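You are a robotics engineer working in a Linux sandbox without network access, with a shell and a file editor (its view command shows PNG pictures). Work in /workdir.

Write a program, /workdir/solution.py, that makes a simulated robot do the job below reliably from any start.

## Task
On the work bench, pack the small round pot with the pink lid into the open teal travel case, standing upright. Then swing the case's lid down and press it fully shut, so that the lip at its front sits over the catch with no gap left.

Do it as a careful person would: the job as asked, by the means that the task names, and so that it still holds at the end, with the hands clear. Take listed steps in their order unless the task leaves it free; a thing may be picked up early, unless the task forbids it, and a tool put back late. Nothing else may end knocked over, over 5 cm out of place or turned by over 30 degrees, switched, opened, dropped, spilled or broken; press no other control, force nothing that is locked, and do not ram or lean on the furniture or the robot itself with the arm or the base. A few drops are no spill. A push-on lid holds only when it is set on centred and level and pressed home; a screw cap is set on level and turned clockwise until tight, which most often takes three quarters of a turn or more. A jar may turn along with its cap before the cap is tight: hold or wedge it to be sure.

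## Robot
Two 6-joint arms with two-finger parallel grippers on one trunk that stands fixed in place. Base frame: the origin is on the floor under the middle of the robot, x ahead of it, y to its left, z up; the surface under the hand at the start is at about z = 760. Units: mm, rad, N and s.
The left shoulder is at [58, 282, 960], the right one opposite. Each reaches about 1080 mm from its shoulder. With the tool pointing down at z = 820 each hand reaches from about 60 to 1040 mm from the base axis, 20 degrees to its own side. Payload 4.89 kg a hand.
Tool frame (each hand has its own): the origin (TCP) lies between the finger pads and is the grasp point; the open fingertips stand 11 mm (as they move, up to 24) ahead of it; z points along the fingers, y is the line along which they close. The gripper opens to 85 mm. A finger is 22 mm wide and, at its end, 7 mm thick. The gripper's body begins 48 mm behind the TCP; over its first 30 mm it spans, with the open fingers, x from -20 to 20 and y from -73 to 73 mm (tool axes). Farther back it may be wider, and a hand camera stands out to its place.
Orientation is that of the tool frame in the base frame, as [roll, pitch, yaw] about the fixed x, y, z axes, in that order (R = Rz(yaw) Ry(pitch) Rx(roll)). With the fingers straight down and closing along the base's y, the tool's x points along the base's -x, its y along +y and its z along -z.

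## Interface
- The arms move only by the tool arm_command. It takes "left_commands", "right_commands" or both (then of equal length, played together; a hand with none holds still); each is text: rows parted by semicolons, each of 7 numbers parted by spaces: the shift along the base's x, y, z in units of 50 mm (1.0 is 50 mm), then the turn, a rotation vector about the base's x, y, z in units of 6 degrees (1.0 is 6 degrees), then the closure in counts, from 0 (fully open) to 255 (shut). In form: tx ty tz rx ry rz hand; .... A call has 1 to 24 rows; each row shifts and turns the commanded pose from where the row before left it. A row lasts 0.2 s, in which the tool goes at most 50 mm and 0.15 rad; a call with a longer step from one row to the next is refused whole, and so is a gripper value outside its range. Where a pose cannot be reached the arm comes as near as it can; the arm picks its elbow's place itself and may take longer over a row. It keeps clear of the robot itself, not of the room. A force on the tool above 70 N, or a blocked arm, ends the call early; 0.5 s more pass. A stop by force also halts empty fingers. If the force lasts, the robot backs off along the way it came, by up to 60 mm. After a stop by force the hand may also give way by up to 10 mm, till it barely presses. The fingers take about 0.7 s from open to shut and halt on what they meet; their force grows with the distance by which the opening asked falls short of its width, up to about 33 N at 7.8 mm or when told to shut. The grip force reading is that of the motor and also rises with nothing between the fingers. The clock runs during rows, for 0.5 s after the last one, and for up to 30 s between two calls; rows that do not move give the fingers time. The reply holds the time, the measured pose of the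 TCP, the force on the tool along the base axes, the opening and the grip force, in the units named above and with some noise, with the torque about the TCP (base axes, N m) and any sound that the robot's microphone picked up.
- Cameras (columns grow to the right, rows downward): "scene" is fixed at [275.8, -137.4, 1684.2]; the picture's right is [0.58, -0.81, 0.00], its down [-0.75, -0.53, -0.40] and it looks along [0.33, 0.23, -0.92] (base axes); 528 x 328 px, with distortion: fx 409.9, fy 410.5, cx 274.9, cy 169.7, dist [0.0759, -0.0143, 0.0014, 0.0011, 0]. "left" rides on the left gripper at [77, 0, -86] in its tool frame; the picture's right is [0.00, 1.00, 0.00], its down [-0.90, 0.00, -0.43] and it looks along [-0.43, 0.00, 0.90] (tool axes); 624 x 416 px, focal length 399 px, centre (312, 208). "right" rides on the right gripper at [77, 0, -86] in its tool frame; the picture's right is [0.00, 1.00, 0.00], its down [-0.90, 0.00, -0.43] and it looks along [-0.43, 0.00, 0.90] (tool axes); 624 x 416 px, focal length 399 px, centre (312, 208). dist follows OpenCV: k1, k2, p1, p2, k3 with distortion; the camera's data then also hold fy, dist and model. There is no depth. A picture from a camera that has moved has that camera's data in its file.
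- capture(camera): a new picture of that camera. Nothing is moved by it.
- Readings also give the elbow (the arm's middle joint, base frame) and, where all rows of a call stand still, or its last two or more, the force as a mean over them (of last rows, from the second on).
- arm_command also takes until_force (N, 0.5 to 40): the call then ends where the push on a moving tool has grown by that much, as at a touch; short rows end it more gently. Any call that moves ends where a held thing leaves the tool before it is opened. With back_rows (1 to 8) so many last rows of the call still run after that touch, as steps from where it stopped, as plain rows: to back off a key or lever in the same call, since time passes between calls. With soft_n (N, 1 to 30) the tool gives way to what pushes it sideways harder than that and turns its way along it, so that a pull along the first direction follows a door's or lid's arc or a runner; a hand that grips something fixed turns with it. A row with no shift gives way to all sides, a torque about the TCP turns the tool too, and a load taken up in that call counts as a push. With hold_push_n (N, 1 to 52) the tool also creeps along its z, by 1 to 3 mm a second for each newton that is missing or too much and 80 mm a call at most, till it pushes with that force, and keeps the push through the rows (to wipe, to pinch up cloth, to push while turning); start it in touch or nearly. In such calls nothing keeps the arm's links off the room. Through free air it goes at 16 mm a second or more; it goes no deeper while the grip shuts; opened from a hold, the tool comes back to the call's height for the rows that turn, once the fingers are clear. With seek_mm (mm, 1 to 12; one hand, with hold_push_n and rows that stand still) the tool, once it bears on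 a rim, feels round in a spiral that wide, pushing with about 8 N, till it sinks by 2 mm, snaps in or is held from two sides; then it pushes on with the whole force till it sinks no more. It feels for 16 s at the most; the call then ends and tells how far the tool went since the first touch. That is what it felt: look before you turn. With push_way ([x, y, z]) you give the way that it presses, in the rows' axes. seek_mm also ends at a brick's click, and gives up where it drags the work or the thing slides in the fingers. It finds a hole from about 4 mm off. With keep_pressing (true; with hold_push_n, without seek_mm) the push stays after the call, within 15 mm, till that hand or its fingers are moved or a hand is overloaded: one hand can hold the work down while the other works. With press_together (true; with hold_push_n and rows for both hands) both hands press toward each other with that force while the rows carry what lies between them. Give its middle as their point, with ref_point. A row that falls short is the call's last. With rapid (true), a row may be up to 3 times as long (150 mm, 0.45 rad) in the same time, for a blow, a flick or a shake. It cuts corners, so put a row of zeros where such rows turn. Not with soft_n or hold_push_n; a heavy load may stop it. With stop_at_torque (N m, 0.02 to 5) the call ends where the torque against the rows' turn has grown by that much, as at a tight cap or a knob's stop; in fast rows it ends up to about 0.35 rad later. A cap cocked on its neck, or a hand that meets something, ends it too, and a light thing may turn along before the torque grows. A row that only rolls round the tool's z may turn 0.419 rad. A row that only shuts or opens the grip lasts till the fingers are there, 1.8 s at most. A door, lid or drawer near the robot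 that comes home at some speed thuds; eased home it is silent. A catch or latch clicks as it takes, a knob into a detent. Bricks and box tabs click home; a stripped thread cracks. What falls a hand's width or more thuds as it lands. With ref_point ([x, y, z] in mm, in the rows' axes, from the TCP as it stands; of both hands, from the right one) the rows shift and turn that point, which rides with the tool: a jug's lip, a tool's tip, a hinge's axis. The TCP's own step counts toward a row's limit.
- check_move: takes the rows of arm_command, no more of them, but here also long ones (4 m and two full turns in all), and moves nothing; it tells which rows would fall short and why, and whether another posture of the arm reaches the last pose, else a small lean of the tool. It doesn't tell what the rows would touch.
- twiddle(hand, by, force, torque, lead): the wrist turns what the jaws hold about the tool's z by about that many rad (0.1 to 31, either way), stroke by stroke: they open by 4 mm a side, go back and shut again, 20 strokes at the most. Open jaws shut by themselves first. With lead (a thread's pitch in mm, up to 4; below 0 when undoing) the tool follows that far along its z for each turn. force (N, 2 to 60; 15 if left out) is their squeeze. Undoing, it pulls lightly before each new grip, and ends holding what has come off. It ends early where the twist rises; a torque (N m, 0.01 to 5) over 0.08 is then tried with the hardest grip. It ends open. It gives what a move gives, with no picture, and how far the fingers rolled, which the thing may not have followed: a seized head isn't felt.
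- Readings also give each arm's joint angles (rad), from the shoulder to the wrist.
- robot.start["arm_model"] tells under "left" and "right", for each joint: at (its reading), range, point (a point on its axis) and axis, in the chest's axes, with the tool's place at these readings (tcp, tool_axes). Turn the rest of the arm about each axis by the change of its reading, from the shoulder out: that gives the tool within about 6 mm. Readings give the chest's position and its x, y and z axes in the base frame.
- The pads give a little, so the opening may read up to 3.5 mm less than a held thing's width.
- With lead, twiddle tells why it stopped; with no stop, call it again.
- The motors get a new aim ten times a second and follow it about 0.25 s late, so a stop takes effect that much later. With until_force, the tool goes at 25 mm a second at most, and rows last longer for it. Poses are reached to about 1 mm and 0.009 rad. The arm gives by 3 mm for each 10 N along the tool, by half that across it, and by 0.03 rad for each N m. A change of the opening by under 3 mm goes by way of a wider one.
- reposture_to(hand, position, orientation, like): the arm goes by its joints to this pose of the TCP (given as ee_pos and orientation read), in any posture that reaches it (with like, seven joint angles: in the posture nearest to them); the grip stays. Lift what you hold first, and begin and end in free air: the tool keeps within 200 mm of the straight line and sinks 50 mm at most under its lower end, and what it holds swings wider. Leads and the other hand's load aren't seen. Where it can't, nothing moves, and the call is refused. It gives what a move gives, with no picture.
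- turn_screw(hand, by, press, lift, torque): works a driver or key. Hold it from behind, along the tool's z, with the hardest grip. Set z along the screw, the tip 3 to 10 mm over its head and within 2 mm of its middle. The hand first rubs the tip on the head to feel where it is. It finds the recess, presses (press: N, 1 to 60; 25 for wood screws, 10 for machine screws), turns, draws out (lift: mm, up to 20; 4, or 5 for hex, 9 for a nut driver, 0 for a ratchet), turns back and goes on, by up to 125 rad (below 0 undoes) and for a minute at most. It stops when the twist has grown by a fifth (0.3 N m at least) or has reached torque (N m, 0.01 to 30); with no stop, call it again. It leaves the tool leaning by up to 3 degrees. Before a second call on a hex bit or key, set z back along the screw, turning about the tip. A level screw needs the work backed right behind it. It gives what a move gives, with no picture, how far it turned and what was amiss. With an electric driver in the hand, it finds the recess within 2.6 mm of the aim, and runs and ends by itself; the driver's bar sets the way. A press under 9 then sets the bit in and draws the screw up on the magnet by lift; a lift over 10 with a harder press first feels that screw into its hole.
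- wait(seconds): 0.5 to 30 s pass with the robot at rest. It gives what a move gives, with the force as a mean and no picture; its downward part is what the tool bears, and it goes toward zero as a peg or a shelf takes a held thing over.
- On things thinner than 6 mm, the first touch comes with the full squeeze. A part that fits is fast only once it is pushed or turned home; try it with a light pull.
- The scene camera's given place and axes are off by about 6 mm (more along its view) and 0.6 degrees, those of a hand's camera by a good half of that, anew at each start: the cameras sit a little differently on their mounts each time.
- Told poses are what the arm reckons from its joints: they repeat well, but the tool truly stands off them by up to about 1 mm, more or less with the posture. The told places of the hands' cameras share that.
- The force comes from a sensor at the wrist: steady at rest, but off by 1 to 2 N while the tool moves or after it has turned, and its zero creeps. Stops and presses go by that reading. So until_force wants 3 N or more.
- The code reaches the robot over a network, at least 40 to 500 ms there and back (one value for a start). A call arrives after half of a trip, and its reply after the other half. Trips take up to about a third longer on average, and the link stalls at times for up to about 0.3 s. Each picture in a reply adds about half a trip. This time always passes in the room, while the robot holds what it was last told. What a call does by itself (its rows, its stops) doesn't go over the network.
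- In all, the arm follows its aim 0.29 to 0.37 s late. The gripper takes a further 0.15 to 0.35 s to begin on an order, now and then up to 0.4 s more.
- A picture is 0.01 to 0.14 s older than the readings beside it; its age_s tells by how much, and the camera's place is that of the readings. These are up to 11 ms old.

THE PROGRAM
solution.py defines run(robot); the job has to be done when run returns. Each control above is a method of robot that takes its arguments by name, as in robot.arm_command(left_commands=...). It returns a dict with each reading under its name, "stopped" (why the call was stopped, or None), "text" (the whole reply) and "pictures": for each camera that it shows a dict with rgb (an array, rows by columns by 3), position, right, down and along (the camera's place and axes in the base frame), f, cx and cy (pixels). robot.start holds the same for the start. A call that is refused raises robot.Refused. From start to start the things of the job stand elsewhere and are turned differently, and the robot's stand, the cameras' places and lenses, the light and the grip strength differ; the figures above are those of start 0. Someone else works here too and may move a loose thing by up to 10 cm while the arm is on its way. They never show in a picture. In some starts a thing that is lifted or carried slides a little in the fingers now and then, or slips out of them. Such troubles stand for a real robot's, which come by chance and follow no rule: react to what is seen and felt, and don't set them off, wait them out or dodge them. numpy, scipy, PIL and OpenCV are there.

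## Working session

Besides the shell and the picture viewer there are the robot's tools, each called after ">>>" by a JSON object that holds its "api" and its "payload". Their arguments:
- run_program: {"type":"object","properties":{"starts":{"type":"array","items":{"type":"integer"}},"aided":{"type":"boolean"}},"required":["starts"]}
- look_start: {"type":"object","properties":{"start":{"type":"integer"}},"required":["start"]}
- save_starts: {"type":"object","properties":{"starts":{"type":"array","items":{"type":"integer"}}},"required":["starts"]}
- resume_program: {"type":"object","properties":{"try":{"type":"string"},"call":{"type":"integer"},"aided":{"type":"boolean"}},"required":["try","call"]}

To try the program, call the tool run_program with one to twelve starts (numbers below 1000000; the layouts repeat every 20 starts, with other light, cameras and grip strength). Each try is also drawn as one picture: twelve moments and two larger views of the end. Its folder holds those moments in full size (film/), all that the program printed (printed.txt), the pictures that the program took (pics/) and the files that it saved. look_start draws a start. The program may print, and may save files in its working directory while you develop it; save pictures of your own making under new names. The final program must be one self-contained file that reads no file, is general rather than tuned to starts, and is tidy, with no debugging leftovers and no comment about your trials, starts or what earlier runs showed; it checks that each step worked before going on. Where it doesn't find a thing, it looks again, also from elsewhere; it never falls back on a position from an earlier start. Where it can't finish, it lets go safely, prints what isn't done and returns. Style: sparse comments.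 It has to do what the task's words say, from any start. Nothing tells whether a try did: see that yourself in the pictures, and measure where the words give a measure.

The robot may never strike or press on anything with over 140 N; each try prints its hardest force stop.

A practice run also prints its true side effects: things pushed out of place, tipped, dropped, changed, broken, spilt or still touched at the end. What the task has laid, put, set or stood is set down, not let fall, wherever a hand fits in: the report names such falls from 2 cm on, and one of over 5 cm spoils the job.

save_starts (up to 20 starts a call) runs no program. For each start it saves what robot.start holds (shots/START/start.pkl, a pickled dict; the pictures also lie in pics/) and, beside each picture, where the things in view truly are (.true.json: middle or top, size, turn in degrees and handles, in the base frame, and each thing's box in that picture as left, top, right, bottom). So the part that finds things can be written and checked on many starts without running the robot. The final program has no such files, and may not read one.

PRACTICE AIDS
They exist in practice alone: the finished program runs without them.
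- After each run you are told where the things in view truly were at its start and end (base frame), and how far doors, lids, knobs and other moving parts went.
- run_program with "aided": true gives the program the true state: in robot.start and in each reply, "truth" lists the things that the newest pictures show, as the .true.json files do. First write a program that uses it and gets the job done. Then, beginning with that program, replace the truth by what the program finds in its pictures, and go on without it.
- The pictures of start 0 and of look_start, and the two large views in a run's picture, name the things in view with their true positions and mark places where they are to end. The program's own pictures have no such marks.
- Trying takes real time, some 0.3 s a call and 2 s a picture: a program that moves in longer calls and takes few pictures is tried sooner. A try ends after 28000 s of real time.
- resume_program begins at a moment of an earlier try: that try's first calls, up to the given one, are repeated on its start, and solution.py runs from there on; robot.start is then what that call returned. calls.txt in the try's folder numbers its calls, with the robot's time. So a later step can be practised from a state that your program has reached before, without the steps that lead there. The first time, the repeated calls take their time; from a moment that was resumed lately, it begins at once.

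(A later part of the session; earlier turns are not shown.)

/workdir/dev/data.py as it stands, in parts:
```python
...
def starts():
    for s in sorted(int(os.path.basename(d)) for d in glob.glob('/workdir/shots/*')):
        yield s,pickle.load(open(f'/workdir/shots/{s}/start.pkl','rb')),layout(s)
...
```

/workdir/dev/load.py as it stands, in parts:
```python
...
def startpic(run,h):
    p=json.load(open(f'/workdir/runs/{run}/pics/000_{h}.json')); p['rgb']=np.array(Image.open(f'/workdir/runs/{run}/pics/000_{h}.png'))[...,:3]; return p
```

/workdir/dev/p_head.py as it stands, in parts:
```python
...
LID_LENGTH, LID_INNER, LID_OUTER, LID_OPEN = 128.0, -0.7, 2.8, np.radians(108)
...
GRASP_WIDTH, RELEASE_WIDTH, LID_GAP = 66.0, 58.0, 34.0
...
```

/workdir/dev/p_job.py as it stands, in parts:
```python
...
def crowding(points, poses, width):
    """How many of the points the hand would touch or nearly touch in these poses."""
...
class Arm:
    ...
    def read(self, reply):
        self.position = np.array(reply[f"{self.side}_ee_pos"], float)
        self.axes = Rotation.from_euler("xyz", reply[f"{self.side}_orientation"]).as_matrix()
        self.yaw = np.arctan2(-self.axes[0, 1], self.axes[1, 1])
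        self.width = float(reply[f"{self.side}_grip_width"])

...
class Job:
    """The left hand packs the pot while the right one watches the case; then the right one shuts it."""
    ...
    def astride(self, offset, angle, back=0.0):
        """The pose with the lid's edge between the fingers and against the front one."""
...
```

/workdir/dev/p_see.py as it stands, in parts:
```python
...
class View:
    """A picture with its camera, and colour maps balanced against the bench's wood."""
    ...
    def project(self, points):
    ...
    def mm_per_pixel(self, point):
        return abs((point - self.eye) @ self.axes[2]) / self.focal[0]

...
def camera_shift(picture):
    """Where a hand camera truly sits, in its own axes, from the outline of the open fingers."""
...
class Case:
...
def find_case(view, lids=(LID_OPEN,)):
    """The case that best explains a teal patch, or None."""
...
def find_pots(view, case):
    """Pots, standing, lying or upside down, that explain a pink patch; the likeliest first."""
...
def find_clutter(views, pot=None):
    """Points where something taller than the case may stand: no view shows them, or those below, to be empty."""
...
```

```bash
cd /workdir/dev; cat -n p_job.py; cat p_dev.py
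```

```text
     1	
     2	
     3	# ---------------------------------------------------------------- moving
     4	
     5	def crowding(points, poses, width):
     6	    """How many of the points the hand would touch or nearly touch in these poses."""
     7	    hulls = [ConvexHull(part).equations for part in hand_parts(width)]
     8	    touched = set()
     9	    for position, axes in poses:
    10	        local = (points - position) @ axes
    11	        near = np.flatnonzero(np.hypot(local[:, 0], local[:, 1]) < 120)
    12	        for hull in hulls:
    13	            touched.update(near[(local[near] @ hull[:, :3].T + hull[:, 3]).max(axis=1) < 7])
    14	    return len(touched)
    15	
    16	
    17	def column(point, axes, top, bottom):
    18	    return [(level(point, height), axes) for height in np.linspace(top, bottom, 2 + int((top - bottom) / 30))]
    19	
    20	
    21	def rows_between(start, end, step, closure):
    22	    shift = end[0] - start[0]
    23	    spin = Rotation.from_matrix(end[1] @ start[1].T).as_rotvec()
    24	    count = int(max(1, np.ceil(np.linalg.norm(shift) / step), np.ceil(np.linalg.norm(spin) / 0.12)))
    25	    numbers = np.append(shift / 50, np.degrees(spin) / 6) / count
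    26	    return [" ".join(f"{n:.5f}" for n in numbers) + f" {closure}"] * count
    27	
    28	
    29	class Arm:
    30	    def __init__(self, robot, side):
    31	        self.robot, self.side, self.closure = robot, side, 0
    32	        self.camera_shift = camera_shift(robot.start["pictures"][side])
    33	        self.read(robot.start)
    34	
    35	    def read(self, reply):
    36	        self.position = np.array(reply[f"{self.side}_ee_pos"], float)
    37	        self.axes = Rotation.from_euler("xyz", reply[f"{self.side}_orientation"]).as_matrix()
    38	        self.yaw = np.arctan2(-self.axes[0, 1], self.axes[1, 1])
    39	        self.width = float(reply[f"{self.side}_grip_width"])
    40	
    41	    def send(self, rows, **options):
    42	        """Play the rows; False if they were stopped."""
    43	        for first in range(0, len(rows), 24):
    44	            reply = self.robot.arm_command(**{f"{self.side}_commands": ";".join(rows[first:first + 24])}, **options)
    45	            self.read(reply)
    46	            if reply["stopped"]:
    47	                return False
    48	        return True
    49	
    50	    def follow(self, poses, step=40, **options):
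    51	        """Go through (position, axes) poses; False if stopped or short of the last."""
    52	        poses = [(self.position, self.axes), *poses]
    53	        rows = [row for start, end in zip(poses, poses[1:]) for row in rows_between(start, end, step, self.closure)]
    54	        position, axes = poses[-1]
    55	        return (self.send(rows, **options) and np.linalg.norm(self.position - position) < 8
    56	                and np.abs(self.axes - axes).max() < 0.1)
    57	
    58	    def move(self, position, axes=None, step=40, **options):
    59	        return self.follow([(position, self.axes if axes is None else axes)], step, **options)
    60	
    61	    def travel(self, position, axes):
    62	        """Up, across above everything on the bench, and down."""
    63	        rise = [(level(self.position, TRAVEL), self.axes)] if self.position[2] < TRAVEL - 5 else []
    64	        over = level(position, max(TRAVEL, position[2]))
    65	        wide_turn = np.trace(axes @ self.axes.T) < 0
    66	        unwind = [(level((self.position + over) / 2, over[2]), DOWN)] if wide_turn else []
    67	        return self.follow(rise + unwind + [(over, axes), (position, axes)])
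    68	
    69	    def park(self):
    70	        return self.travel(np.array([420, 380 if self.side == "left" else -400, TRAVEL + 50]), DOWN)
    71	
    72	    def feel_down(self, lowest, force, step=2):
    73	        """Sink till something is met. Gives the height reached."""
    74	        self.move(level(self.position, lowest), step=step, until_force=force)
    75	        return self.position[2]
    76	
    77	    def set_opening(self, width):
    78	        closure = int(round(255 * (1 - width / OPEN_WIDTH)))
    79	        if closure != self.closure:
    80	            self.closure = closure
    81	            self.send([f"0 0 0 0 0 0 {closure}"])
    82	
    83	    def holds_pot(self):
    84	        if self.closure < 255:
    85	            return False
    86	        self.read(self.robot.wait(seconds=0.5))
    87	        return POT_H - 6 < self.width < 2 * POT_R + 14
    88	
    89	    def look(self):
    90	        picture = self.robot.capture(camera=self.side)["pictures"][self.side]
    91	        return View(picture, self.camera_shift, self.width)
    92	
    93	    def look_at(self, target, axes, distance):
    94	        self.travel(target - axes @ (CAMERA_AT + distance * CAMERA_AXES[2]), axes)
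    95	        return self.look()
    96	
    97	
    98	# ---------------------------------------------------------------- the job
    99	
   100	class Job:
   101	    """The left hand packs the pot while the right one watches the case; then the right one shuts it."""
   102	
   103	    def __init__(self, robot):
   104	        self.robot = robot
   105	        self.left, self.right = Arm(robot, "left"), Arm(robot, "right")
   106	        self.case = self.case_view = self.clutter = None
   107	
   108	    def scene(self):
   109	        return View(self.robot.capture(camera="scene")["pictures"]["scene"])
   110	
   111	    def search(self, arm):
   112	        """Views of the bench: the scene camera's, then the hand's from place after place."""
   113	        yield self.scene()
   114	        side = 1 if arm is self.left else -1
   115	        for x, y in ((520, 100), (380, 100), (520, -100), (380, -100), (720, 0), (520, 320)):
   116	            yield arm.look_at(np.array([x, side * y, BENCH]), DOWN, 520)
   117	        arm.park()
   118	        yield self.scene()
   119	
   120	    def obstacles(self):
   121	        return np.vstack([self.clutter, self.case.shell()])
   122	
   123	    def locate_case(self, look, lids=(LID_OPEN,)):
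   124	        """Find the case in the right hand's view that look() takes of it, searching where that fails."""
   125	        views = self.search(self.right)
   126	        while True:
   127	            if self.case is not None:
   128	                self.case_view = look()
   129	                self.case = find_case(self.case_view, lids)
   130	                if self.case is not None:
   131	                    note('case', self.case.pose)
   132	                    return
   133	            view = next(views, None)
   134	            if view is None:
   135	                raise Unfinished("the case can't be found")
   136	            self.case = find_case(view, lids)
   137	
   138	    def look_from_behind(self):
   139	        axes = turn([1, 0, 0], np.radians(15)) @ hand_axes(np.pi / 2)
   140	        return self.right.look_at(self.case.at(UP * CASE_H), axes, 560)
   141	
   142	    def look_from_above(self):
   143	        return self.right.look_at(self.case.at([0, -20, CASE_H]), hand_axes(self.case.yaw), 400)
   144	
   145	    def case_stayed(self, tolerance):
   146	        """Look again from where the right hand is, and note the case's place if it has changed."""
   147	        case = find_case(self.right.look(), [self.case.lid])
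   148	        if case is None:
   149	            case, tolerance = find_case(self.scene(), [self.case.lid]), 25
   150	        note('stayed?', case and case.pose)
   151	        if case is not None and case.distance(self.case) > tolerance:
   152	            self.case = case
   153	            return False
   154	        return case is not None
   155	
   156	    def pot_near(self, view, pot, reach):
   157	        pots = [other for other in find_pots(view, self.case) if np.linalg.norm(other.middle - pot.middle) < reach]
   158	        note('pot', self.left.position[2], [(p.middle, p.axis) for p in pots])
   159	        return pots[0] if pots else None
   160	
   161	    def confirm_pot(self, pot):
   162	        """Look from aslant and from above till two views agree; these also show what stands around."""
   163	        views = []
   164	        for pitch in (0.0, 0.3) * 2:
   165	            views.append(self.left.look_at(pot.middle, hand_axes(0, pitch=pitch), 480))
   166	            before, pot = pot, self.pot_near(views[-1], pot, 130)
   167	            if pot is None:
   168	                return None
   169	            if len(views) > 1 and np.linalg.norm(pot.middle - before.middle) < 12:
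   170	                self.clutter = find_clutter([self.case_view, *views[-2:]], pot)
   171	                return pot
   172	        return None
   173	
   174	    def locate_pot(self):
   175	        for view in self.search(self.left):
   176	            for candidate in find_pots(view, self.case)[:2]:
   177	                pot = self.confirm_pot(candidate)
   178	                if pot is not None:
   179	                    return pot
   180	        raise Unfinished("the pot can't be found")
   181	
   182	    def choose_grasp(self, pot):
   183	        """The yaw with the most room for the hand, and how crowded it is there."""
   184	        obstacles, options = self.obstacles(), []
   185	        for yaw in np.radians(np.arange(-165, 136, 15)):
   186	            axes = hand_axes(yaw)
   187	            poses = column(pot.middle, axes, TRAVEL, self.case.floor_at(pot.middle) + GRIP_H)
   188	            touched = crowding(obstacles, poses, GRASP_WIDTH)
   189	            awkward = 2 * np.arccos(np.clip(pot.axis @ axes[:, 0], -1, 1)) if pot.lying else 2 * abs(yaw)
   190	            options.append((touched + awkward, yaw, touched))
   191	        note('grasp', min(options), [o[2] for o in options])
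   192	        return min(options)[1:]
   193	
   194	    def pick(self, pot, yaw):
   195	        """Close in on the pot, looking on the way. Gives the pot as last seen if it is held."""
   196	        hand, axes = self.left, hand_axes(yaw)
   197	        hand.travel(level(pot.middle, TRAVEL), axes)
   198	        for height in (BENCH + 190, CARRY):
   199	            pot = hand.move(level(pot.middle, height), axes) and self.pot_near(hand.look(), pot, 12)
   200	            if not pot:
   201	                return None
   202	        hand.set_opening(GRASP_WIDTH)
   203	        grip = level(pot.middle, self.case.floor_at(pot.middle) + GRIP_H)
   204	        if not (hand.move(grip, axes, until_force=5) and self.pot_near(hand.look(), pot, 12)):
   205	            return None
   206	        hand.set_opening(0)
   207	        if hand.holds_pot() and hand.move(level(grip, CARRY), step=15) and hand.holds_pot():
   208	            return pot
   209	        return None
   210	
   211	    def plan_carry(self, goals, pitch=0.0):
   212	        """The roomiest way to over one of the (point, yaw) goals; the first, low and direct, if it is free."""
   213	        hand, obstacles, options = self.left, self.obstacles(), []
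   214	        for rank, (goal, yaw) in enumerate(goals):
   215	            descent = column(goal, hand_axes(yaw, pitch=pitch), CARRY, self.case.floor_at(goal) + GRIP_H)
   216	            for height, late, penalty in ((CARRY, 1, 0), (CARRY, 4, 1), (TRAVEL, 1, 20)):
   217	                route = [(level(hand.position + share * (goal - hand.position), height),
   218	                          hand_axes(hand.yaw + share ** late * (yaw - hand.yaw))) for share in np.linspace(0, 1, 9)]
   219	                route += [(level(goal, CARRY), hand_axes(yaw)), descent[0]]
   220	                options.append((crowding(obstacles, route + descent, RELEASE_WIDTH) + penalty + 2 * rank, route))
   221	        note('carry', [o[0] for o in options])
   222	        return min(options, key=lambda option: option[0])[1]
   223	
   224	    def set_down(self):
   225	        """Lower the held pot till it rests and let go. False if it met something higher up, or is gone."""
   226	        hand = self.left
   227	        rest = self.case.floor_at(hand.position) + GRIP_H
   228	        heights = [hand.feel_down(rest + 16, 4, step=5)]
   229	        while len(heights) < 3 or (heights[-2] - heights[-1] > 1 and len(heights) < 6):
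   230	            if heights[-1] > rest + 34 or not hand.holds_pot():
   231	                hand.move(level(hand.position, CARRY), step=15)
   232	                return False
   233	            heights.append(hand.feel_down(rest - 6, 4))
   234	        note('down', heights)
   235	        hand.set_opening(RELEASE_WIDTH)
   236	        return True
   237	
   238	    def put_in_case(self):
   239	        hand = self.left
   240	        for _ in range(5):
   241	            self.case_stayed(4)
   242	            yaws = self.case.yaw + np.radians([-90, -65, -115, -35, 0])
   243	            route = self.plan_carry([(self.case.middle, yaw) for yaw in yaws])
   244	            there = all(hand.follow(leg, step=25) and self.case_stayed(10) for leg in (route[:5], route[5:]))
   245	            if there and self.set_down():
   246	                return True
   247	            if not hand.holds_pot():
   248	                break
   249	        return False
   250	
   251	    def put_on_bench(self, pitch=0.0):
   252	        """Set the held pot on a free spot; pitched, so that it comes to rest a quarter turn on."""
   253	        spots = [np.array([x, self.case.middle[1] + ahead, BENCH]) for ahead in (190, 250, 310) for x in (410, 360, 460)]
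   254	        route = self.plan_carry([(spot, np.pi / 2) for spot in spots], pitch)
   255	        return self.left.follow(route, step=25) and self.set_down()
   256	
   257	    def free_left_hand(self):
   258	        hand = self.left
   259	        if hand.holds_pot() and not self.put_on_bench() and hand.holds_pot():
   260	            hand.feel_down(BENCH + GRIP_H - 6, 4, step=4)
   261	        if hand.closure == 255:
   262	            hand.set_opening(RELEASE_WIDTH)
   263	        if hand.position[2] < TRAVEL - 5:
   264	            hand.move(level(hand.position, TRAVEL))
   265	        hand.set_opening(OPEN_WIDTH)
   266	        hand.park()
   267	
   268	    def pot_is_packed(self):
   269	        self.locate_case(self.look_from_above)
   270	        return any(pot.upright and self.case.covers(pot.middle) for pot in find_pots(self.case_view, self.case))
   271	
   272	    def pack_pot(self):
   273	        for _ in range(9):
   274	            self.locate_case(self.look_from_behind)
   275	            pot = self.locate_pot()
   276	            yaw, touched = self.choose_grasp(pot)
   277	            placed = pot.upright and self.case.covers(pot.middle) and touched > 0
   278	            pot = not placed and self.pick(pot, yaw)
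   279	            if pot and pot.upright:
   280	                placed = self.put_in_case()
   281	            elif pot:
   282	                can_tip = not pot.lying or pot.axis @ self.left.axes[:, 0] > 0.8
   283	                self.put_on_bench(TIP_OVER * can_tip)
   284	            self.free_left_hand()
   285	            if placed and self.pot_is_packed():
   286	                return
   287	        raise Unfinished("it won't stand in the case")
   288	
   289	    def astride(self, offset, angle, back=0.0):
   290	        """The pose with the lid's edge between the fingers and against the front one."""
   291	        lean = np.clip(np.pi / 2 - angle, -0.26, 0.26)
   292	        slant = abs(np.pi / 2 - angle - lean)
   293	        depth = min(24.0, (LID_GAP - 6 - 3.5 / np.cos(slant)) / max(np.tan(slant), 0.01))
   294	        axes = hand_axes(self.case.yaw, lean)
   295	        edge = self.case.at(HINGE + [offset, LID_LENGTH * np.cos(angle), LID_LENGTH * np.sin(angle)])
   296	        return edge - axes @ [0, LID_GAP / 2, fingertip(LID_GAP) - depth + back], axes
   297	
   298	    def swing_lid(self):
   299	        """Take the lid's edge loosely between the fingers, beside the lip, and ease it down."""
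   300	        hand = self.right
   301	        angles = np.linspace(self.case.lid - (LID_GAP / 2 - 2) / LID_LENGTH, np.radians(10), 24)
   302	        clutter = find_clutter([self.case_view, self.scene()])
   303	        arcs = {offset: [self.astride(offset, angle) for angle in angles] for offset in (-45, 45, -68, 68)}
   304	        offset = min(arcs, key=lambda offset: max(2, crowding(clutter, arcs[offset][::3], LID_GAP)))
   305	        note('swing', offset, [crowding(clutter, arcs[o][::3], LID_GAP) for o in arcs])
   306	        hand.set_opening(LID_GAP)
   307	        if (hand.move(*self.astride(offset, angles[0], back=60)) and self.case_stayed(6)
   308	                and hand.move(*arcs[offset][0], until_force=4) and hand.follow(arcs[offset][1:])):
   309	            hand.move(hand.position + hand.axes @ [0, 8, -6], step=3)
   310	        hand.move(level(hand.position, TRAVEL))
   311	        hand.set_opening(OPEN_WIDTH)
   312	
   313	    def press_lid(self):
   314	        """Press over the catch. True if the lid then lies as low there as it does by the hinge."""
   315	        hand, axes = self.right, hand_axes(self.case.yaw)
   316	        shut = BENCH + HINGE[2] + LID_OUTER + fingertip(0)
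   317	        front, back = self.case.at([0, 50, 0]), self.case.at([0, -45, 0])
   318	        hand.set_opening(0)
   319	        heights = []
   320	        for spot, force in ((front, 15), (front, 3), (back, 3)):
   321	            if not (hand.move(level(spot, shut + 35), axes) and hand.move(level(spot, shut + 14), axes)):
   322	                break
   323	            heights.append(hand.feel_down(shut - 4 - force / 2, force, step=1.5))
   324	            hand.move(level(spot, shut + 35), axes)
   325	        note('touch', heights)
   326	        hand.move(level(hand.position, TRAVEL))
   327	        hand.set_opening(OPEN_WIDTH)
   328	        return len(heights) == 3 and abs(heights[1] - heights[2]) < 0.9 and abs(heights[1] - shut) < 3.5
   329	
   330	    def shut_case(self):
   331	        latched = None
   332	        for _ in range(8):
   333	            if latched is not None and self.case.distance(latched) < 8:
   334	                return
   335	            if self.case.lid > np.radians(25):
   336	                latched = self.swing_lid()
   337	            else:
   338	                latched = self.case if self.press_lid() else None
   339	            self.locate_case(self.look_from_above, np.radians([0, 55, 80, 108]))
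   340	        raise Unfinished("it won't latch")
   341	
   342	
   343	def run(robot):
   344	    job = Job(robot)
   345	    steps = [("packing the pot", job.pack_pot), ("shutting the case", job.shut_case)]
   346	    try:
   347	        job.left.park()
   348	        while steps:
   349	            steps[0][1]()
   350	            steps.pop(0)
   351	    except (Unfinished, robot.Refused) as trouble:
   352	        print(f"Not done: {' and '.join(name for name, _ in steps)} ({trouble})")
   353	        job.free_left_hand()
   354	    job.right.park()


_LOG = []
def _f(v):
    if isinstance(v, np.ndarray): return str(np.round(v, 2 if len(v) == 4 else 1).tolist())
    if isinstance(v, (list, tuple)): return '(' + ', '.join(_f(x) for x in v) + ')'
    if isinstance(v, (float, np.floating)): return '%.2f' % v
    return str(v)
def note(*a):
    with open('log.txt', 'a') as f: f.write('      # ' + ' '.join(_f(x) for x in a) + '\n')
class _Proxy:
    def __init__(s, r): s.r = r; s.start = r.start; s.Refused = r.Refused; s.n = 0; s.t = None; s.truth(r.start)
    def truth(s, l):
        if not l.get('truth'): return ''
        T = {x['name']: x for x in l['truth']}; o = []
        for k, n in (('pink-lidded travel pot', 'pot'), ('pink pot lid', 'plid'), ('case', 'case'), ('travel case lid', 'lid')):
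            if k in T and not (n == 'plid' and 'pink-lidded travel pot' in T):
                x = T[k]; o.append(f"{n} {x['now']}" if n == 'lid' else f"{n} {x.get('centre', x.get('top'))} {x.get('tilt') if n != 'case' else x.get('yaw')}")
        t = ' | ' + ' '.join(o)
        if t == s.t: return ''
        s.t = t; return t
    def __getattr__(s, name):
        def call(**kw):
            try: l = getattr(s.r, name)(**kw)
            except s.Refused as e:
                note('REFUSED', name, e); raise
            s.n += 1
            if name == 'capture':
                line = 'capture ' + kw['camera']
                import pickle
                pickle.dump(dict(pic=l['pictures'][kw['camera']], truth=l.get('truth'), rest=dict(getattr(s, '_last', None) or {})) if False else dict(pic=l['pictures'][kw['camera']], truth=l.get('truth'), rest=s.__dict__.get('last', {})), open('v%03d_%s.pkl' % (s.n, kw['camera']), 'wb'))
            elif name == 'check_move': line = 'check_move ' + l['text'][:200].replace('\n', ' ')
            else:
                s.last = {k: v for k, v in l.items() if k.startswith(('left', 'right'))}
                h = 'left' if 'left_commands' in kw or name == 'wait' else 'right'
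                line = f"{h[0]} {l[h + '_ee_pos']} F{l[h + '_force']} w{l[h + '_grip_width']}" + (f" uf{kw['until_force']}" if 'until_force' in kw else '') + (f" STOP {l['stopped'][:30] if 'as much as was asked' in l['stopped'] else l['stopped']}" if l['stopped'] else '') + (f" HEARD {l['heard']}" if l.get('heard') else '')
            with open('log.txt', 'a') as f: f.write(f"{s.n} [{l.get('clock')}] {line}{s.truth(l)}\n")
            return l
        return call
_run = run
def run(robot): _run(_Proxy(robot))
```

```bash
cd /workdir; ls runs | tail -8; cat runs/$(ls runs | tail -1)/log.txt | cut -c1-190; cat dev/t_clut.py dev/load.py dev/data.py; cat dev/t_scene.py
```

```text
011_start117
011_start118
011_start119
012_start100
013_start120
014_start120
015_start136
015_start140
1 [2.6] l [420.0, 379.9, 1129.7] F[0.3, -0.4, -0.1] w85.1
2 [None] capture scene
3 [7.0] r [589.6, -286.5, 1170.6] F[0.4, 3.0, -0.6] w85.1
4 [None] capture right
      # case [588.97, -21.7, 0.0, 1.89]
5 [None] capture scene
6 [10.6] l [401.1, 147.3, 1125.3] F[0.2, 0.5, 0.3] w85.1
7 [None] capture left
      # pot 1125.30 (([530.7, 148.0, 778.0], [0.0, 0.0, 1.0]))
8 [12.7] l [509.9, 148.7, 1148.1] F[-0.1, 0.6, 0.6] w85.1
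9 [None] capture left
      # pot 1148.10 (([530.7, 147.9, 778.0], [0.0, 0.0, 1.0]))
      # grasp (0.00, 0.00, 0) (69, 98, 70, 17, 0, 3, 21, 19, 17, 0, 0, 0, 4, 0, 4, 0, 0, 3, 21, 19, 17)
10 [15.2] l [530.9, 147.4, 1080.0] F[0.6, -0.7, -0.1] w85.1
11 [16.8] l [530.3, 147.8, 950.3] F[0.4, -0.1, 0.5] w85.1
12 [None] capture left
      # pot 950.30 (([530.5, 149.4, 778.0], [0.0, 0.0, 1.0]))
13 [18.9] l [530.8, 149.2, 856.0] F[0.8, -0.7, 0.5] w85.1
14 [None] capture left
      # pot 856.00 (([530.9, 149.9, 778.0], [0.0, 0.0, 1.0]))
15 [21.2] l [530.6, 149.4, 856.1] F[-0.1, 0.0, 0.6] w66.4
16 [24.8] l [530.6, 149.3, 787.9] F[0.2, -0.2, -0.1] w66.4 uf5
17 [None] capture left
      # pot 787.90 (([529.5, 149.6, 778.0], [0.0, 0.0, 1.0]))
18 [27.6] l [530.7, 149.3, 788.1] F[0.7, -0.6, -0.6] w43.9 | pot [531.0, 149.0, 777.0] 0 case [591.0, -20.0, 764.0] 180.0 lid 108.0
19 [28.9] l [530.7, 149.3, 788.1] F[0.5, -0.3, -0.3] w43.9
20 [30.8] l [530.6, 150.2, 855.3] F[0.2, 0.3, -0.4] w43.9 | pot [531.0, 150.0, 844.0] 0 case [591.0, -20.0, 764.0] 180.0 lid 108.0
21 [32.0] l [530.5, 150.1, 855.6] F[0.3, 0.3, 0.0] w43.9 | pot [531.0, 150.0, 845.0] 0 case [591.0, -20.0, 764.0] 180.0 lid 108.0
22 [None] capture right
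      # stayed? [588.85, -20.46, 0.0, 1.9]
      # carry (0, 1, 20, 2, 3, 22, 4, 5, 24, 8, 9, 28, 16, 17, 36)
23 [35.5] l [560.0, 64.5, 855.9] F[0.1, 2.0, 0.5] w43.9 | pot [560.0, 64.0, 845.0] 1 case [591.0, -20.0, 764.0] 180.0 lid 108.0
24 [None] capture right | pot [561.0, 64.0, 845.0] 1 case [591.0, -20.0, 764.0] 180.0 lid 108.0
      # stayed? [588.93, -21.95, 0.0, 1.88]
25 [39.0] l [589.3, -21.7, 856.2] F[1.0, 2.9, 0.1] w43.9 | pot [589.0, -23.0, 845.0] 0 case [591.0, -20.0, 764.0] 180.0 lid 108.0
26 [None] capture right | pot [589.0, -22.0, 845.0] 0 case [591.0, -20.0, 764.0] 180.0 lid 108.0
      # stayed? [589.36, -21.14, 0.0, 1.89]
27 [42.4] l [589.8, -22.0, 808.7] F[-0.8, -0.9, 0.0] w43.9 uf4 | pot [590.0, -23.0, 798.0] 0 case [591.0, -20.0, 764.0] 180.0 lid 108.0
28 [43.6] l [589.9, -22.0, 808.7] F[-0.3, -0.9, 0.0] w43.9
29 [46.7] l [589.8, -21.5, 792.1] F[0.1, 1.0, 1.0] w43.9 uf4 STOP stopped in row 11 (left hand): | pot [590.0, -22.0, 781.0] 0 case [591.0, -20.0, 764.0] 180.0 lid 108.0
30 [48.0] l [589.8, -21.5, 792.1] F[-0.2, 0.8, 0.5] w43.9
31 [49.4] l [589.9, -21.6, 792.1] F[0.0, -0.4, 0.3] w43.9 uf4 STOP stopped in row 3 (left hand): 
      # down (808.70, 792.10, 792.10)
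32 [50.8] l [589.9, -21.6, 792.1] F[-0.2, -0.1, -0.3] w57.6
33 [53.3] l [589.2, -21.7, 1079.4] F[0.2, -0.5, -1.2] w57.6
34 [54.9] l [589.1, -21.6, 1079.7] F[0.2, -0.4, -1.2] w85.1
35 [58.8] l [419.8, 380.7, 1130.0] F[-0.2, -3.2, -1.4] w85.1
36 [62.6] r [494.2, -41.0, 1081.9] F[0.0, -0.4, 0.5] w85.1
37 [None] capture right
      # case [589.61, -19.53, 0.01, 1.9]
38 [None] capture scene
      # swing -68 (15, 14, 0, 29)
39 [65.5] r [494.3, -41.1, 1081.8] F[0.1, -0.3, 0.6] w34.4
40 [67.1] r [522.8, -140.8, 989.2] F[-0.5, -0.2, -0.1] w34.4
41 [None] capture right
      # stayed? [590.71, -19.59, 0.01, 1.9]
42 [71.0] r [521.6, -127.8, 929.9] F[-0.3, -0.5, -0.4] w34.4 uf4
43 [76.4] r [522.0, 28.7, 849.8] F[-1.5, 0.6, 1.7] w34.4 | pot [589.0, -23.0, 781.0] 0 case [591.0, -21.0, 764.0] -180.0 lid 8.0
44 [78.0] r [522.0, 36.9, 853.2] F[-1.3, 0.0, 0.9] w34.4 | pot [589.0, -23.0, 781.0] 0 case [591.0, -21.0, 764.0] -180.0 lid 1.6
45 [80.1] r [521.7, 37.5, 1080.0] F[-1.6, 0.7, 1.1] w34.4
46 [81.9] r [521.8, 37.6, 1079.8] F[-1.8, 0.8, 1.5] w85.1
47 [83.6] r [495.3, -40.1, 1083.1] F[-0.9, 0.6, 0.2] w85.1
48 [None] capture right
      # case [591.76, -20.56, 0.0, -0.03]
49 [86.3] r [495.2, -40.1, 1083.3] F[-0.6, 0.3, -0.3] w0.0
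50 [88.5] r [591.3, 29.3, 871.3] F[-1.1, 0.2, 0.7] w0.0
51 [89.6] r [591.6, 29.1, 849.5] F[-1.5, 0.5, 0.3] w0.0
52 [93.3] r [591.6, 29.4, 836.3] F[0.0, -0.1, 2.4] w0.0 uf15 STOP stopped in row 15 (right hand) HEARD thud | pot [590.0, -23.0, 781.0] 0 case [591.0, -21.0, 764.0] -180.0 lid -0.0
53 [94.4] r [591.8, 29.4, 870.4] F[0.1, 0.3, -0.2] w0.0
54 [95.4] r [591.8, 29.4, 871.6] F[0.0, -0.3, 0.0] w0.0
55 [96.4] r [591.2, 29.2, 849.1] F[-0.1, 0.1, 0.6] w0.0
56 [99.5] r [591.3, 29.5, 836.3] F[0.0, -0.1, 1.0] w0.0 uf3 STOP stopped in row 12 (right hand)
57 [100.6] r [591.5, 29.3, 871.0] F[-0.5, 0.2, -0.1] w0.0
58 [102.0] r [591.7, -65.7, 870.4] F[0.2, 0.6, 0.1] w0.0
59 [103.1] r [592.0, -65.3, 850.8] F[-0.5, 0.1, 0.2] w0.0
60 [106.3] r [592.3, -65.1, 836.4] F[-0.2, -0.3, 0.2] w0.0 uf3 STOP stopped in row 12 (right hand)
61 [107.3] r [591.8, -66.1, 871.1] F[0.1, 0.1, -0.7] w0.0
      # touch (836.30, 836.30, 836.40)
62 [109.4] r [591.8, -66.3, 1079.7] F[0.0, -0.1, -0.4] w0.0
63 [111.4] r [591.8, -66.2, 1079.5] F[-0.4, 0.1, -0.3] w85.1
64 [113.1] r [496.7, -40.5, 1083.5] F[0.0, 0.3, -0.7] w85.1
65 [None] capture right
      # case [590.58, -20.51, 0.0, -0.03]
66 [116.9] r [420.0, -399.4, 1130.0] F[0.3, 0.5, -0.4] w85.1
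from load import *
import sys
run=sys.argv[1]; L=lambda n:pickle.load(open(glob.glob(f'/workdir/runs/{run}/v{n:03d}_*.pkl')[0],'rb'))['pic']
fs=sorted(glob.glob(f'/workdir/runs/{run}/v*.pkl')); print([f.split('/')[-1] for f in fs[:6]])
sh={h:camera_shift(startpic(run,h)) for h in('left','right')}
fs=[f for f in fs if 'scene' not in f][:3]
vs=[View(pickle.load(open(f,'rb'))['pic'],sh[f.split('_')[-1][:-4]],85) for f in fs]
case=find_case(vs[0]); pot=find_pots(vs[2],case)[0]; pts=find_clutter(vs,pot)
top=np.zeros((57,86)); 
for p in pts: i,j=int(round((p[0]-230)/10)),int(round((p[1]+300)/10)); top[i,j]+=1
im=cv2.resize((ramp(top,0,6)*255).astype(np.uint8),(468,312),interpolation=cv2.INTER_NEAREST)
ims=[cv2.resize(v.rgb.clip(0,255).astype(np.uint8)[...,::-1],(468,312)) for v in vs]+[np.dstack([im]*3)]
cv2.imwrite('m.png',np.vstack([np.hstack(ims[:2]),np.hstack(ims[2:])]))
note2=lambda *a:None
exec(open('/workdir/dev/p_head.py').read()+open('/workdir/dev/p_see.py').read())
from data import *
np.set_printoptions(precision=1,suppress=True,linewidth=200)
from PIL import Image
def startpic(run,h):
    p=json.load(open(f'/workdir/runs/{run}/pics/000_{h}.json')); p['rgb']=np.array(Image.open(f'/workdir/runs/{run}/pics/000_{h}.png'))[...,:3]; return p
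import json,pickle,glob,os,numpy as np,cv2
def _t(things):
    T={t['name']:t for t in things}; o={'all':T}
    if 'case' in T: o['case']=np.array([*T['case']['top'][:2],(T['case']['yaw']+360)%360-180])
    if 'travel case lid' in T: o['lid']=T['travel case lid']['now']
    if 'pink-lidded travel pot' in T: p=T['pink-lidded travel pot']; o['pot']=np.array(p['centre'])+[0,0,19]; o['tilt']=p['tilt']
    elif 'pink pot lid' in T: p=T['pink pot lid']; o['pot']=np.array(p['centre'])+[0,0,5]; o['tilt']=p['tilt']
    return o
LAY={}
def layout(s):
    s%=20
    if s not in LAY:
        th=[]
        for d in glob.glob('/workdir/shots/*'):
            if int(os.path.basename(d))%20==s:
                for f in glob.glob(d+'/pics/*.true.json'): th+=json.load(open(f))['things']
        LAY[s]=_t(th)
    return LAY[s]
def starts():
    for s in sorted(int(os.path.basename(d)) for d in glob.glob('/workdir/shots/*')):
        yield s,pickle.load(open(f'/workdir/shots/{s}/start.pkl','rb')),layout(s)
def views(pat):
    for f in sorted(glob.glob('/workdir/runs/'+pat)):
        d=pickle.load(open(f,'rb')); yield f[14:-4],d['pic'],_t(d['truth'] or []),d['rest']
def project(p,X):
    d=np.atleast_2d(X)-p['position']; z=d@p['along']; x=d@p['right']/z; y=d@p['down']/z
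    if 'dist' in p:
        k1,k2,p1,p2,k3=p['dist']; r=x*x+y*y; g=1+k1*r+k2*r*r+k3*r**3
        x,y=x*g+2*p1*x*y+p2*(r+2*x*x),y*g+p1*(r+2*y*y)+2*p2*x*y
    return np.c_[p['cx']+p['f']*x,p['cy']+p.get('fy',p['f'])*y]
from load import *
import time
S=[];E=[]
for s,d,T in starts():
    t=time.time(); v=View(d['pictures']['scene']); c=find_case(v); t1=time.time()-t; ps=find_pots(v,c)
    e=None if c is None else np.array([*(c.pose[:2]-T['case'][:2]),np.degrees(c.yaw)-T['case'][2],np.degrees(c.lid)-108])
    pe=[((p.middle-T['pot'])[:2],round(p.pinkness,2),round(p.quality[1],2)) for p in ps]
    if e is not None and pe: E.append([*e,*pe[0][0],*c.quality,pe[0][1],pe[0][2]])
    if e is None or abs(e[:2]).max()>25 or abs(e[2])>3 or len(pe)!=1 or abs(pe[0][0]).max()>25 or pe[0][1]<0.06: print(s,e,c and np.round(c.quality,2).tolist(),pe,round(t1,1))
np.set_printoptions(precision=2)
E=np.array(E); print(E.mean(0),E.std(0),E.min(0),E.max(0),sep='\n')
```

```bash
cd /workdir/dev; cat > t_swing.py <<'E'
from load import *
import sys
note=lambda *a:None
exec(open('/workdir/dev/p_job.py').read())
for run in sys.argv[1:]:
    fs=sorted(glob.glob(f'/workdir/runs/{run}/v*.pkl'))
    sh={h:camera_shift(startpic(run,h)) for h in('left','right')}
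    hs=[f for f in fs if 'scene' not in f]
    V=lambda f:View(pickle.load(open(f,'rb'))['pic'],sh[f.split('_')[-1][:-4]],85)
    vs=[V(f) for f in hs[:3]]
    case=find_case(vs[0]); pot=find_pots(vs[2],case)[0]; pts=find_clutter(vs,pot)
    j=Job.__new__(Job); j.case=case
    angles = np.linspace(case.lid - (LID_GAP / 2 - 2) / LID_LENGTH, np.radians(10), 24)
    arcs = {offset: [j.astride(offset, angle) for angle in angles] for offset in (-45, 45, -68, 68)}
    print(run,[crowding(pts, arcs[o][::3], LID_GAP) for o in arcs])
E
python3 t_swing.py 014_start120 015_start136 015_start140
```

```text
Traceback (most recent call last):
  File "/workdir/dev/t_swing.py", line 7, in <module>
    sh={h:camera_shift(startpic(run,h)) for h in('left','right')}
                       ~~~~~~~~^^^^^^^
  File "/workdir/dev/load.py", line 7, in startpic
    p=json.load(open(f'/workdir/runs/{run}/pics/000_{h}.json')); p['rgb']=np.array(Image.open(f'/workdir/runs/{run}/pics/000_{h}.png'))[...,:3]; return p
                ~~~~^^^^^^^^^^^^^^^^^^^^^^^^^^^^^^^^^^^^^^^^^^
FileNotFoundError: [Errno 2] No such file or directory: '/workdir/runs/014_start120/pics/000_left.json'
```

```bash
cd /workdir/dev; cat > t_scene.py <<'E'
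from load import *
import time
E=[];TT=[]
for s,d,T in starts():
    t=time.time(); v=View(d['pictures']['scene']); c=find_case(v); t1=time.time()-t
    if c is None: print(s,'no case'); continue
    t=time.time(); ps=find_pots(v,c); TT.append((t1,time.time()-t))
    e=np.array([*(c.pose[:2]-T['case'][:2]),np.degrees(c.yaw)-T['case'][2],np.degrees(c.lid)-108])
    pe=[((p.middle-T['pot'])[:2],p.axis) for p in ps]
    if pe: E.append([*e,*pe[0][0]])
    if abs(e[:2]).max()>25 or abs(e[2])>3 or len(pe)!=1 or abs(pe[0][0]).max()>25 or pe[0][1][2]<0.9: print(s,e,pe,round(t1,1))
np.set_printoptions(precision=2)
E=np.array(E); print(len(E),E.mean(0),E.std(0),E.min(0),E.max(0),np.max(TT,0),sep='\n')
E
time python3 t_scene.py
```

```text
4 [6.4 7.8 0.4 1.3] [(array([5.9, 9.9]), array([0., 0., 1.])), (array([265.2, 413.8]), array([-0.3,  1. ,  0. ]))] 0.2
5 [2.5 9.5 0.5 1.5] [(array([ 4. , 12.3]), array([0., 0., 1.])), (array([-188.9,   12.1]), array([-0., -0., -1.]))] 0.3
7 [-1.5 -1.  -0.2  1.4] [(array([-0. ,  0.9]), array([0., 0., 1.])), (array([-204.8,  -30.8]), array([0.5, 0.9, 0. ]))] 0.2
9 [ 5.6 -1.5 -0.5 -0.4] [(array([5.2, 0.9]), array([0., 0., 1.])), (array([-17.6,  74.6]), array([-0., -0., -1.]))] 0.1
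10 [ 10.9 -11.2  -0.2   1.1] [(array([ 10.7, -10.1]), array([0., 0., 1.])), (array([161. , 383.7]), array([0., 0., 1.])), (array([-140.4,   23.3]), array([-0.5, -0.9,  0. ]))] 0.2
11 [ 0.5 -0.2 -0.2  1.1] [(array([ 2.8, -0.3]), array([0., 0., 1.])), (array([216.8, 387.1]), array([0.5, 0.9, 0. ]))] 0.2
14 [ 6.6  2.7 -0.2  1.4] [(array([8.4, 4. ]), array([0., 0., 1.])), (array([-162.3,  -23.2]), array([-0., -0., -1.]))] 0.2
40 [11.2  3.6  0.5  2. ] [(array([10. ,  2.8]), array([0., 0., 1.])), (array([110.3, 432.4]), array([ 0.7, -0.7,  0. ]))] 0.2
66 [-1.5  8.5  1.2  0.8] [(array([-1.4,  7.4]), array([0., 0., 1.])), (array([265.9, 374.2]), array([0.5, 0.9, 0. ]))] 0.3
73 [  6.7 -19.2   0.7   1.3] [(array([  6.3, -19.7]), array([0., 0., 1.])), (array([177.9, 395.6]), array([-0.3,  1. ,  0. ]))] 0.4
60
[-1.08 -0.11  0.31  1.08 -0.35  0.3 ]
[6.76 7.4  0.48 0.82 6.93 7.98]
[-15.81 -19.21  -0.53  -0.73 -13.77 -19.73]
[14.66 19.69  1.7   2.83 18.93 22.83]
[0.52 0.71]
real	0m29.537s
user	0m29.494s
sys	0m0.156s
```

```bash
cd /workdir/dev; cat > t_hand.py <<'E'
from load import *
import time
n=0;miss=0;fp=0
crops=[]
for s,d,T in starts():
    c=Case(*T['case'][:2],np.radians(T['case'][2]),LID_OPEN)
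    for h in('scene','left','right'):
        p=d['pictures'][h]; v=View(p) if h=='scene' else View(p,camera_shift(p),85); n+=1
        for pot in find_pots(v,c):
            e=(pot.middle-T['pot'])[:2]
            if np.abs(e).max()>25:
                near=min(T['all'].items(),key=lambda kv:np.linalg.norm(np.array(kv[1].get('centre',kv[1].get('top',[0,0,0])))[:2]-pot.middle[:2]))
                print(s,h,pot.middle,pot.axis,near[0]); fp+=1
                u=v.project(pot.middle).astype(int); r=int(60/v.mm_per_pixel(pot.middle))
                im=cv2.copyMakeBorder(np.asarray(p['rgb'],np.uint8),200,200,200,200,0)[u[1]+200-r:u[1]+200+r,u[0]+200-r:u[0]+200+r]
                crops.append(cv2.resize(im[...,::-1],(140,140),interpolation=cv2.INTER_CUBIC))
print(n,fp)
while len(crops)%7: crops.append(crops[0]*0)
cv2.imwrite('m.png',np.vstack([np.hstack(crops[i:i+7]) for i in range(0,len(crops),7)]))
E
time python3 t_hand.py; ls /workdir/runs/014_start120 /workdir/runs/015_start136 | head -60; ls /workdir/runs/014_start120/pics | head
```

```text
0 left [628.8 580.9 782. ] [ 0.7 -0.7  0. ] clear spray cover
1 left [654.5 511.5 782. ] [-0.7  0.7  0. ] small orange pump
2 left [657.4 593.1 782. ] [-0.7 -0.7  0. ] small orange pump
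3 left [634.6 633.  782. ] [ 0.7 -0.7  0. ] small orange pump
4 scene [674.2 513.8 782. ] [-0.3  1.   0. ] pink spray button
4 left [663.2 508.1 782. ] [-0.5  0.9  0. ] pink spray button
5 scene [291.1 195.1 778. ] [-0. -0. -1.] pink-lidded travel pot
5 left [647.  592.3 782. ] [-0.5 -0.9  0. ] clear spray cover
5 left [470.  274.4 782. ] [-0.7  0.7  0. ] pink-lidded travel pot
7 scene [275.2 159.2 782. ] [0.5 0.9 0. ] pink-lidded travel pot
7 left [662.7 560.8 782. ] [-0.7  0.7  0. ] clear spray cover
8 right [ 408.7 -111.6  778. ] [-0. -0. -1.] travel case lid
9 scene [382.4 224.6 778. ] [-0. -0. -1.] pink-lidded travel pot
9 left [589.2 556.6 782. ] [-0.9  0.5  0. ] clear spray cover
10 scene [551.  583.7 778. ] [0. 0. 1.] clear spray cover
10 scene [249.6 223.3 782. ] [-0.5 -0.9  0. ] pink-lidded travel pot
11 scene [652.8 537.1 782. ] [0.5 0.9 0. ] small orange pump
12 left [699.5 562.8 778. ] [0. 0. 1.] pink spray button
13 left [640.9 639.4 782. ] [ 0.7 -0.7  0. ] small orange pump
14 scene [267.7  93.8 778. ] [-0. -0. -1.] pink pot lid
14 left [601.3 159.5 782. ] [0.9 0.5 0. ] large white pump top
16 left [459.2 184.6 778. ] [-0. -0. -1.] pink-lidded travel pot
17 left [656.1 562.2 782. ] [-0.7  0.7  0. ] clear spray cover
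17 left [632.6 209.1 778. ] [-0. -0. -1.] large white pump head
18 left [698.8 483.7 778. ] [0. 0. 1.] small orange pump
40 scene [641.3 582.4 782. ] [ 0.7 -0.7  0. ] clear spray cover
40 left [658.  568.7 782. ] [-0.7  0.7  0. ] clear spray cover
40 left [637.4 213.  778. ] [-0. -0. -1.] large white pump head
41 left [658. 540. 782.] [ 0.7 -0.7  0. ] small orange pump
41 left [827.5 198.3 782. ] [1.  0.3 0. ] large white pump top
41 left [754.7 420.5 778. ] [0. 0. 1.] small orange pump
45 left [641.7 584.1 782. ] [ 0.7 -0.7  0. ] clear spray cover
45 left [649.3 188.3 782. ] [ 0.5 -0.9  0. ] large white pump top
45 left [645.8 186.2 782. ] [ 0.7 -0.7  0. ] large white pump top
47 left [658.5 562.4 782. ] [-0.7  0.7  0. ] clear spray cover
48 left [653.9 560.3 782. ] [-0.7  0.7  0. ] clear spray cover
48 left [472.5 326.9 782. ] [-0.9 -0.5  0. ] white spray button
49 left [605.3 563.6 782. ] [-0.7  0.7  0. ] clear spray cover
50 left [607.4 604.3 782. ] [-0.5  0.9  0. ] clear spray cover
51 left [633.2 579.4 782. ] [ 0.7 -0.7  0. ] small orange pump
55 left [713.1 565.  782. ] [-0.7  0.7  0. ] pink spray button
56 left [581.2 505.2 782. ] [-0.9  0.5  0. ] pink spray button
57 left [664.6 548.4 782. ] [-0.5  0.9  0. ] clear spray cover
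58 left [580.6 206.3 782. ] [-0.5  0.9  0. ] large white pump head
58 left [604.9 166.1 782. ] [ 0.5 -0.9  0. ] large white pump top
59 left [646.1 537.7 782. ] [ 0.7 -0.7  0. ] clear spray cover
59 left [458.8 202.1 782. ] [1. 0. 0.] large white pump head
60 left [641.  554.2 782. ] [-0.7  0.7  0. ] clear spray cover
60 left [662.8 196.3 782. ] [ 0.5 -0.9  0. ] large white pump top
62 left [654.7 587.6 782. ] [ 0.5 -0.9  0. ] small orange pump
64 left [663.5 515.8 782. ] [-0.7  0.7  0. ] pink spray button
64 left [682.  467.5 778. ] [0. 0. 1.] pink spray button
65 left [652.1 191.3 782. ] [ 0.5 -0.9  0. ] large white pump top
65 left [652.8 191.9 782. ] [ 0.5 -0.9  0. ] large white pump top
65 left [651.6 191.1 782. ] [ 0.5 -0.9  0. ] large white pump top
65 left [643.8 558.2 782. ] [-0.9  0.5  0. ] clear spray cover
66 scene [560.9 474.2 782. ] [0.5 0.9 0. ] orange pump top
66 left [568.6 480.8 778. ] [0. 0. 1.] orange pump top
67 left [669.4 146.9 782. ] [-0.9 -0.5  0. ] large white pump top
67 left [655.8 191.2 782. ] [-0.3  1.   0. ] large white pump top
67 left [629.6 580.2 782. ] [ 0.7 -0.7  0. ] clear spray cover
68 left [468.6 358.7 778. ] [-0. -0. -1.] white spray button
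68 left [650.8 551.2 782. ] [-0.7  0.7  0. ] clear spray cover
68 left [702.4 518.4 778. ] [0. 0. 1.] clear spray cover
69 left [634.2 161.7 782. ] [0.9 0.5 0. ] large white pump top
69 left [586.  554.8 782. ] [-0.9  0.5  0. ] clear spray cover
69 left [615.8 184.  782. ] [0.9 0.5 0. ] large white pump top
71 left [629.2 583.5 782. ] [ 0.7 -0.7  0. ] small orange pump
73 scene [657.9 567.6 782. ] [-0.3  1.   0. ] small orange pump
74 left [585.  583.8 782. ] [ 0.7 -0.7  0. ] small orange pump
75 left [720.7 559.  782. ] [-0.5  0.9  0. ] pink spray button
76 left [584.4 532.3 782. ] [ 0.7 -0.7  0. ] pink spray button
77 left [640.7 545.5 782. ] [-0.7  0.7  0. ] clear spray cover
78 left [587.8 588.3 782. ] [ 0.7 -0.7  0. ] small orange pump
78 left [421.5 271.9 782. ] [-0.9 -0.5  0. ] pink-lidded travel pot
180 75
/workdir/runs/014_start120:
calls.txt
film
film.png
log.txt
pics
printed.txt
solution.py
v003_left.pkl

/workdir/runs/015_start136:
calls.txt
film
film.png
log.txt
pics
printed.txt
solution.py
v002_scene.pkl
v004_right.pkl
v005_scene.pkl
v007_left.pkl
v009_left.pkl
v012_left.pkl
v014_left.pkl
v017_left.pkl
v022_right.pkl
v024_right.pkl
v026_right.pkl
v037_right.pkl
v038_scene.pkl
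v041_right.pkl
v048_right.pkl
v065_right.pkl
089_left.json
089_left.png
real	1m0.476s
user	0m57.815s
sys	0m2.908s
```

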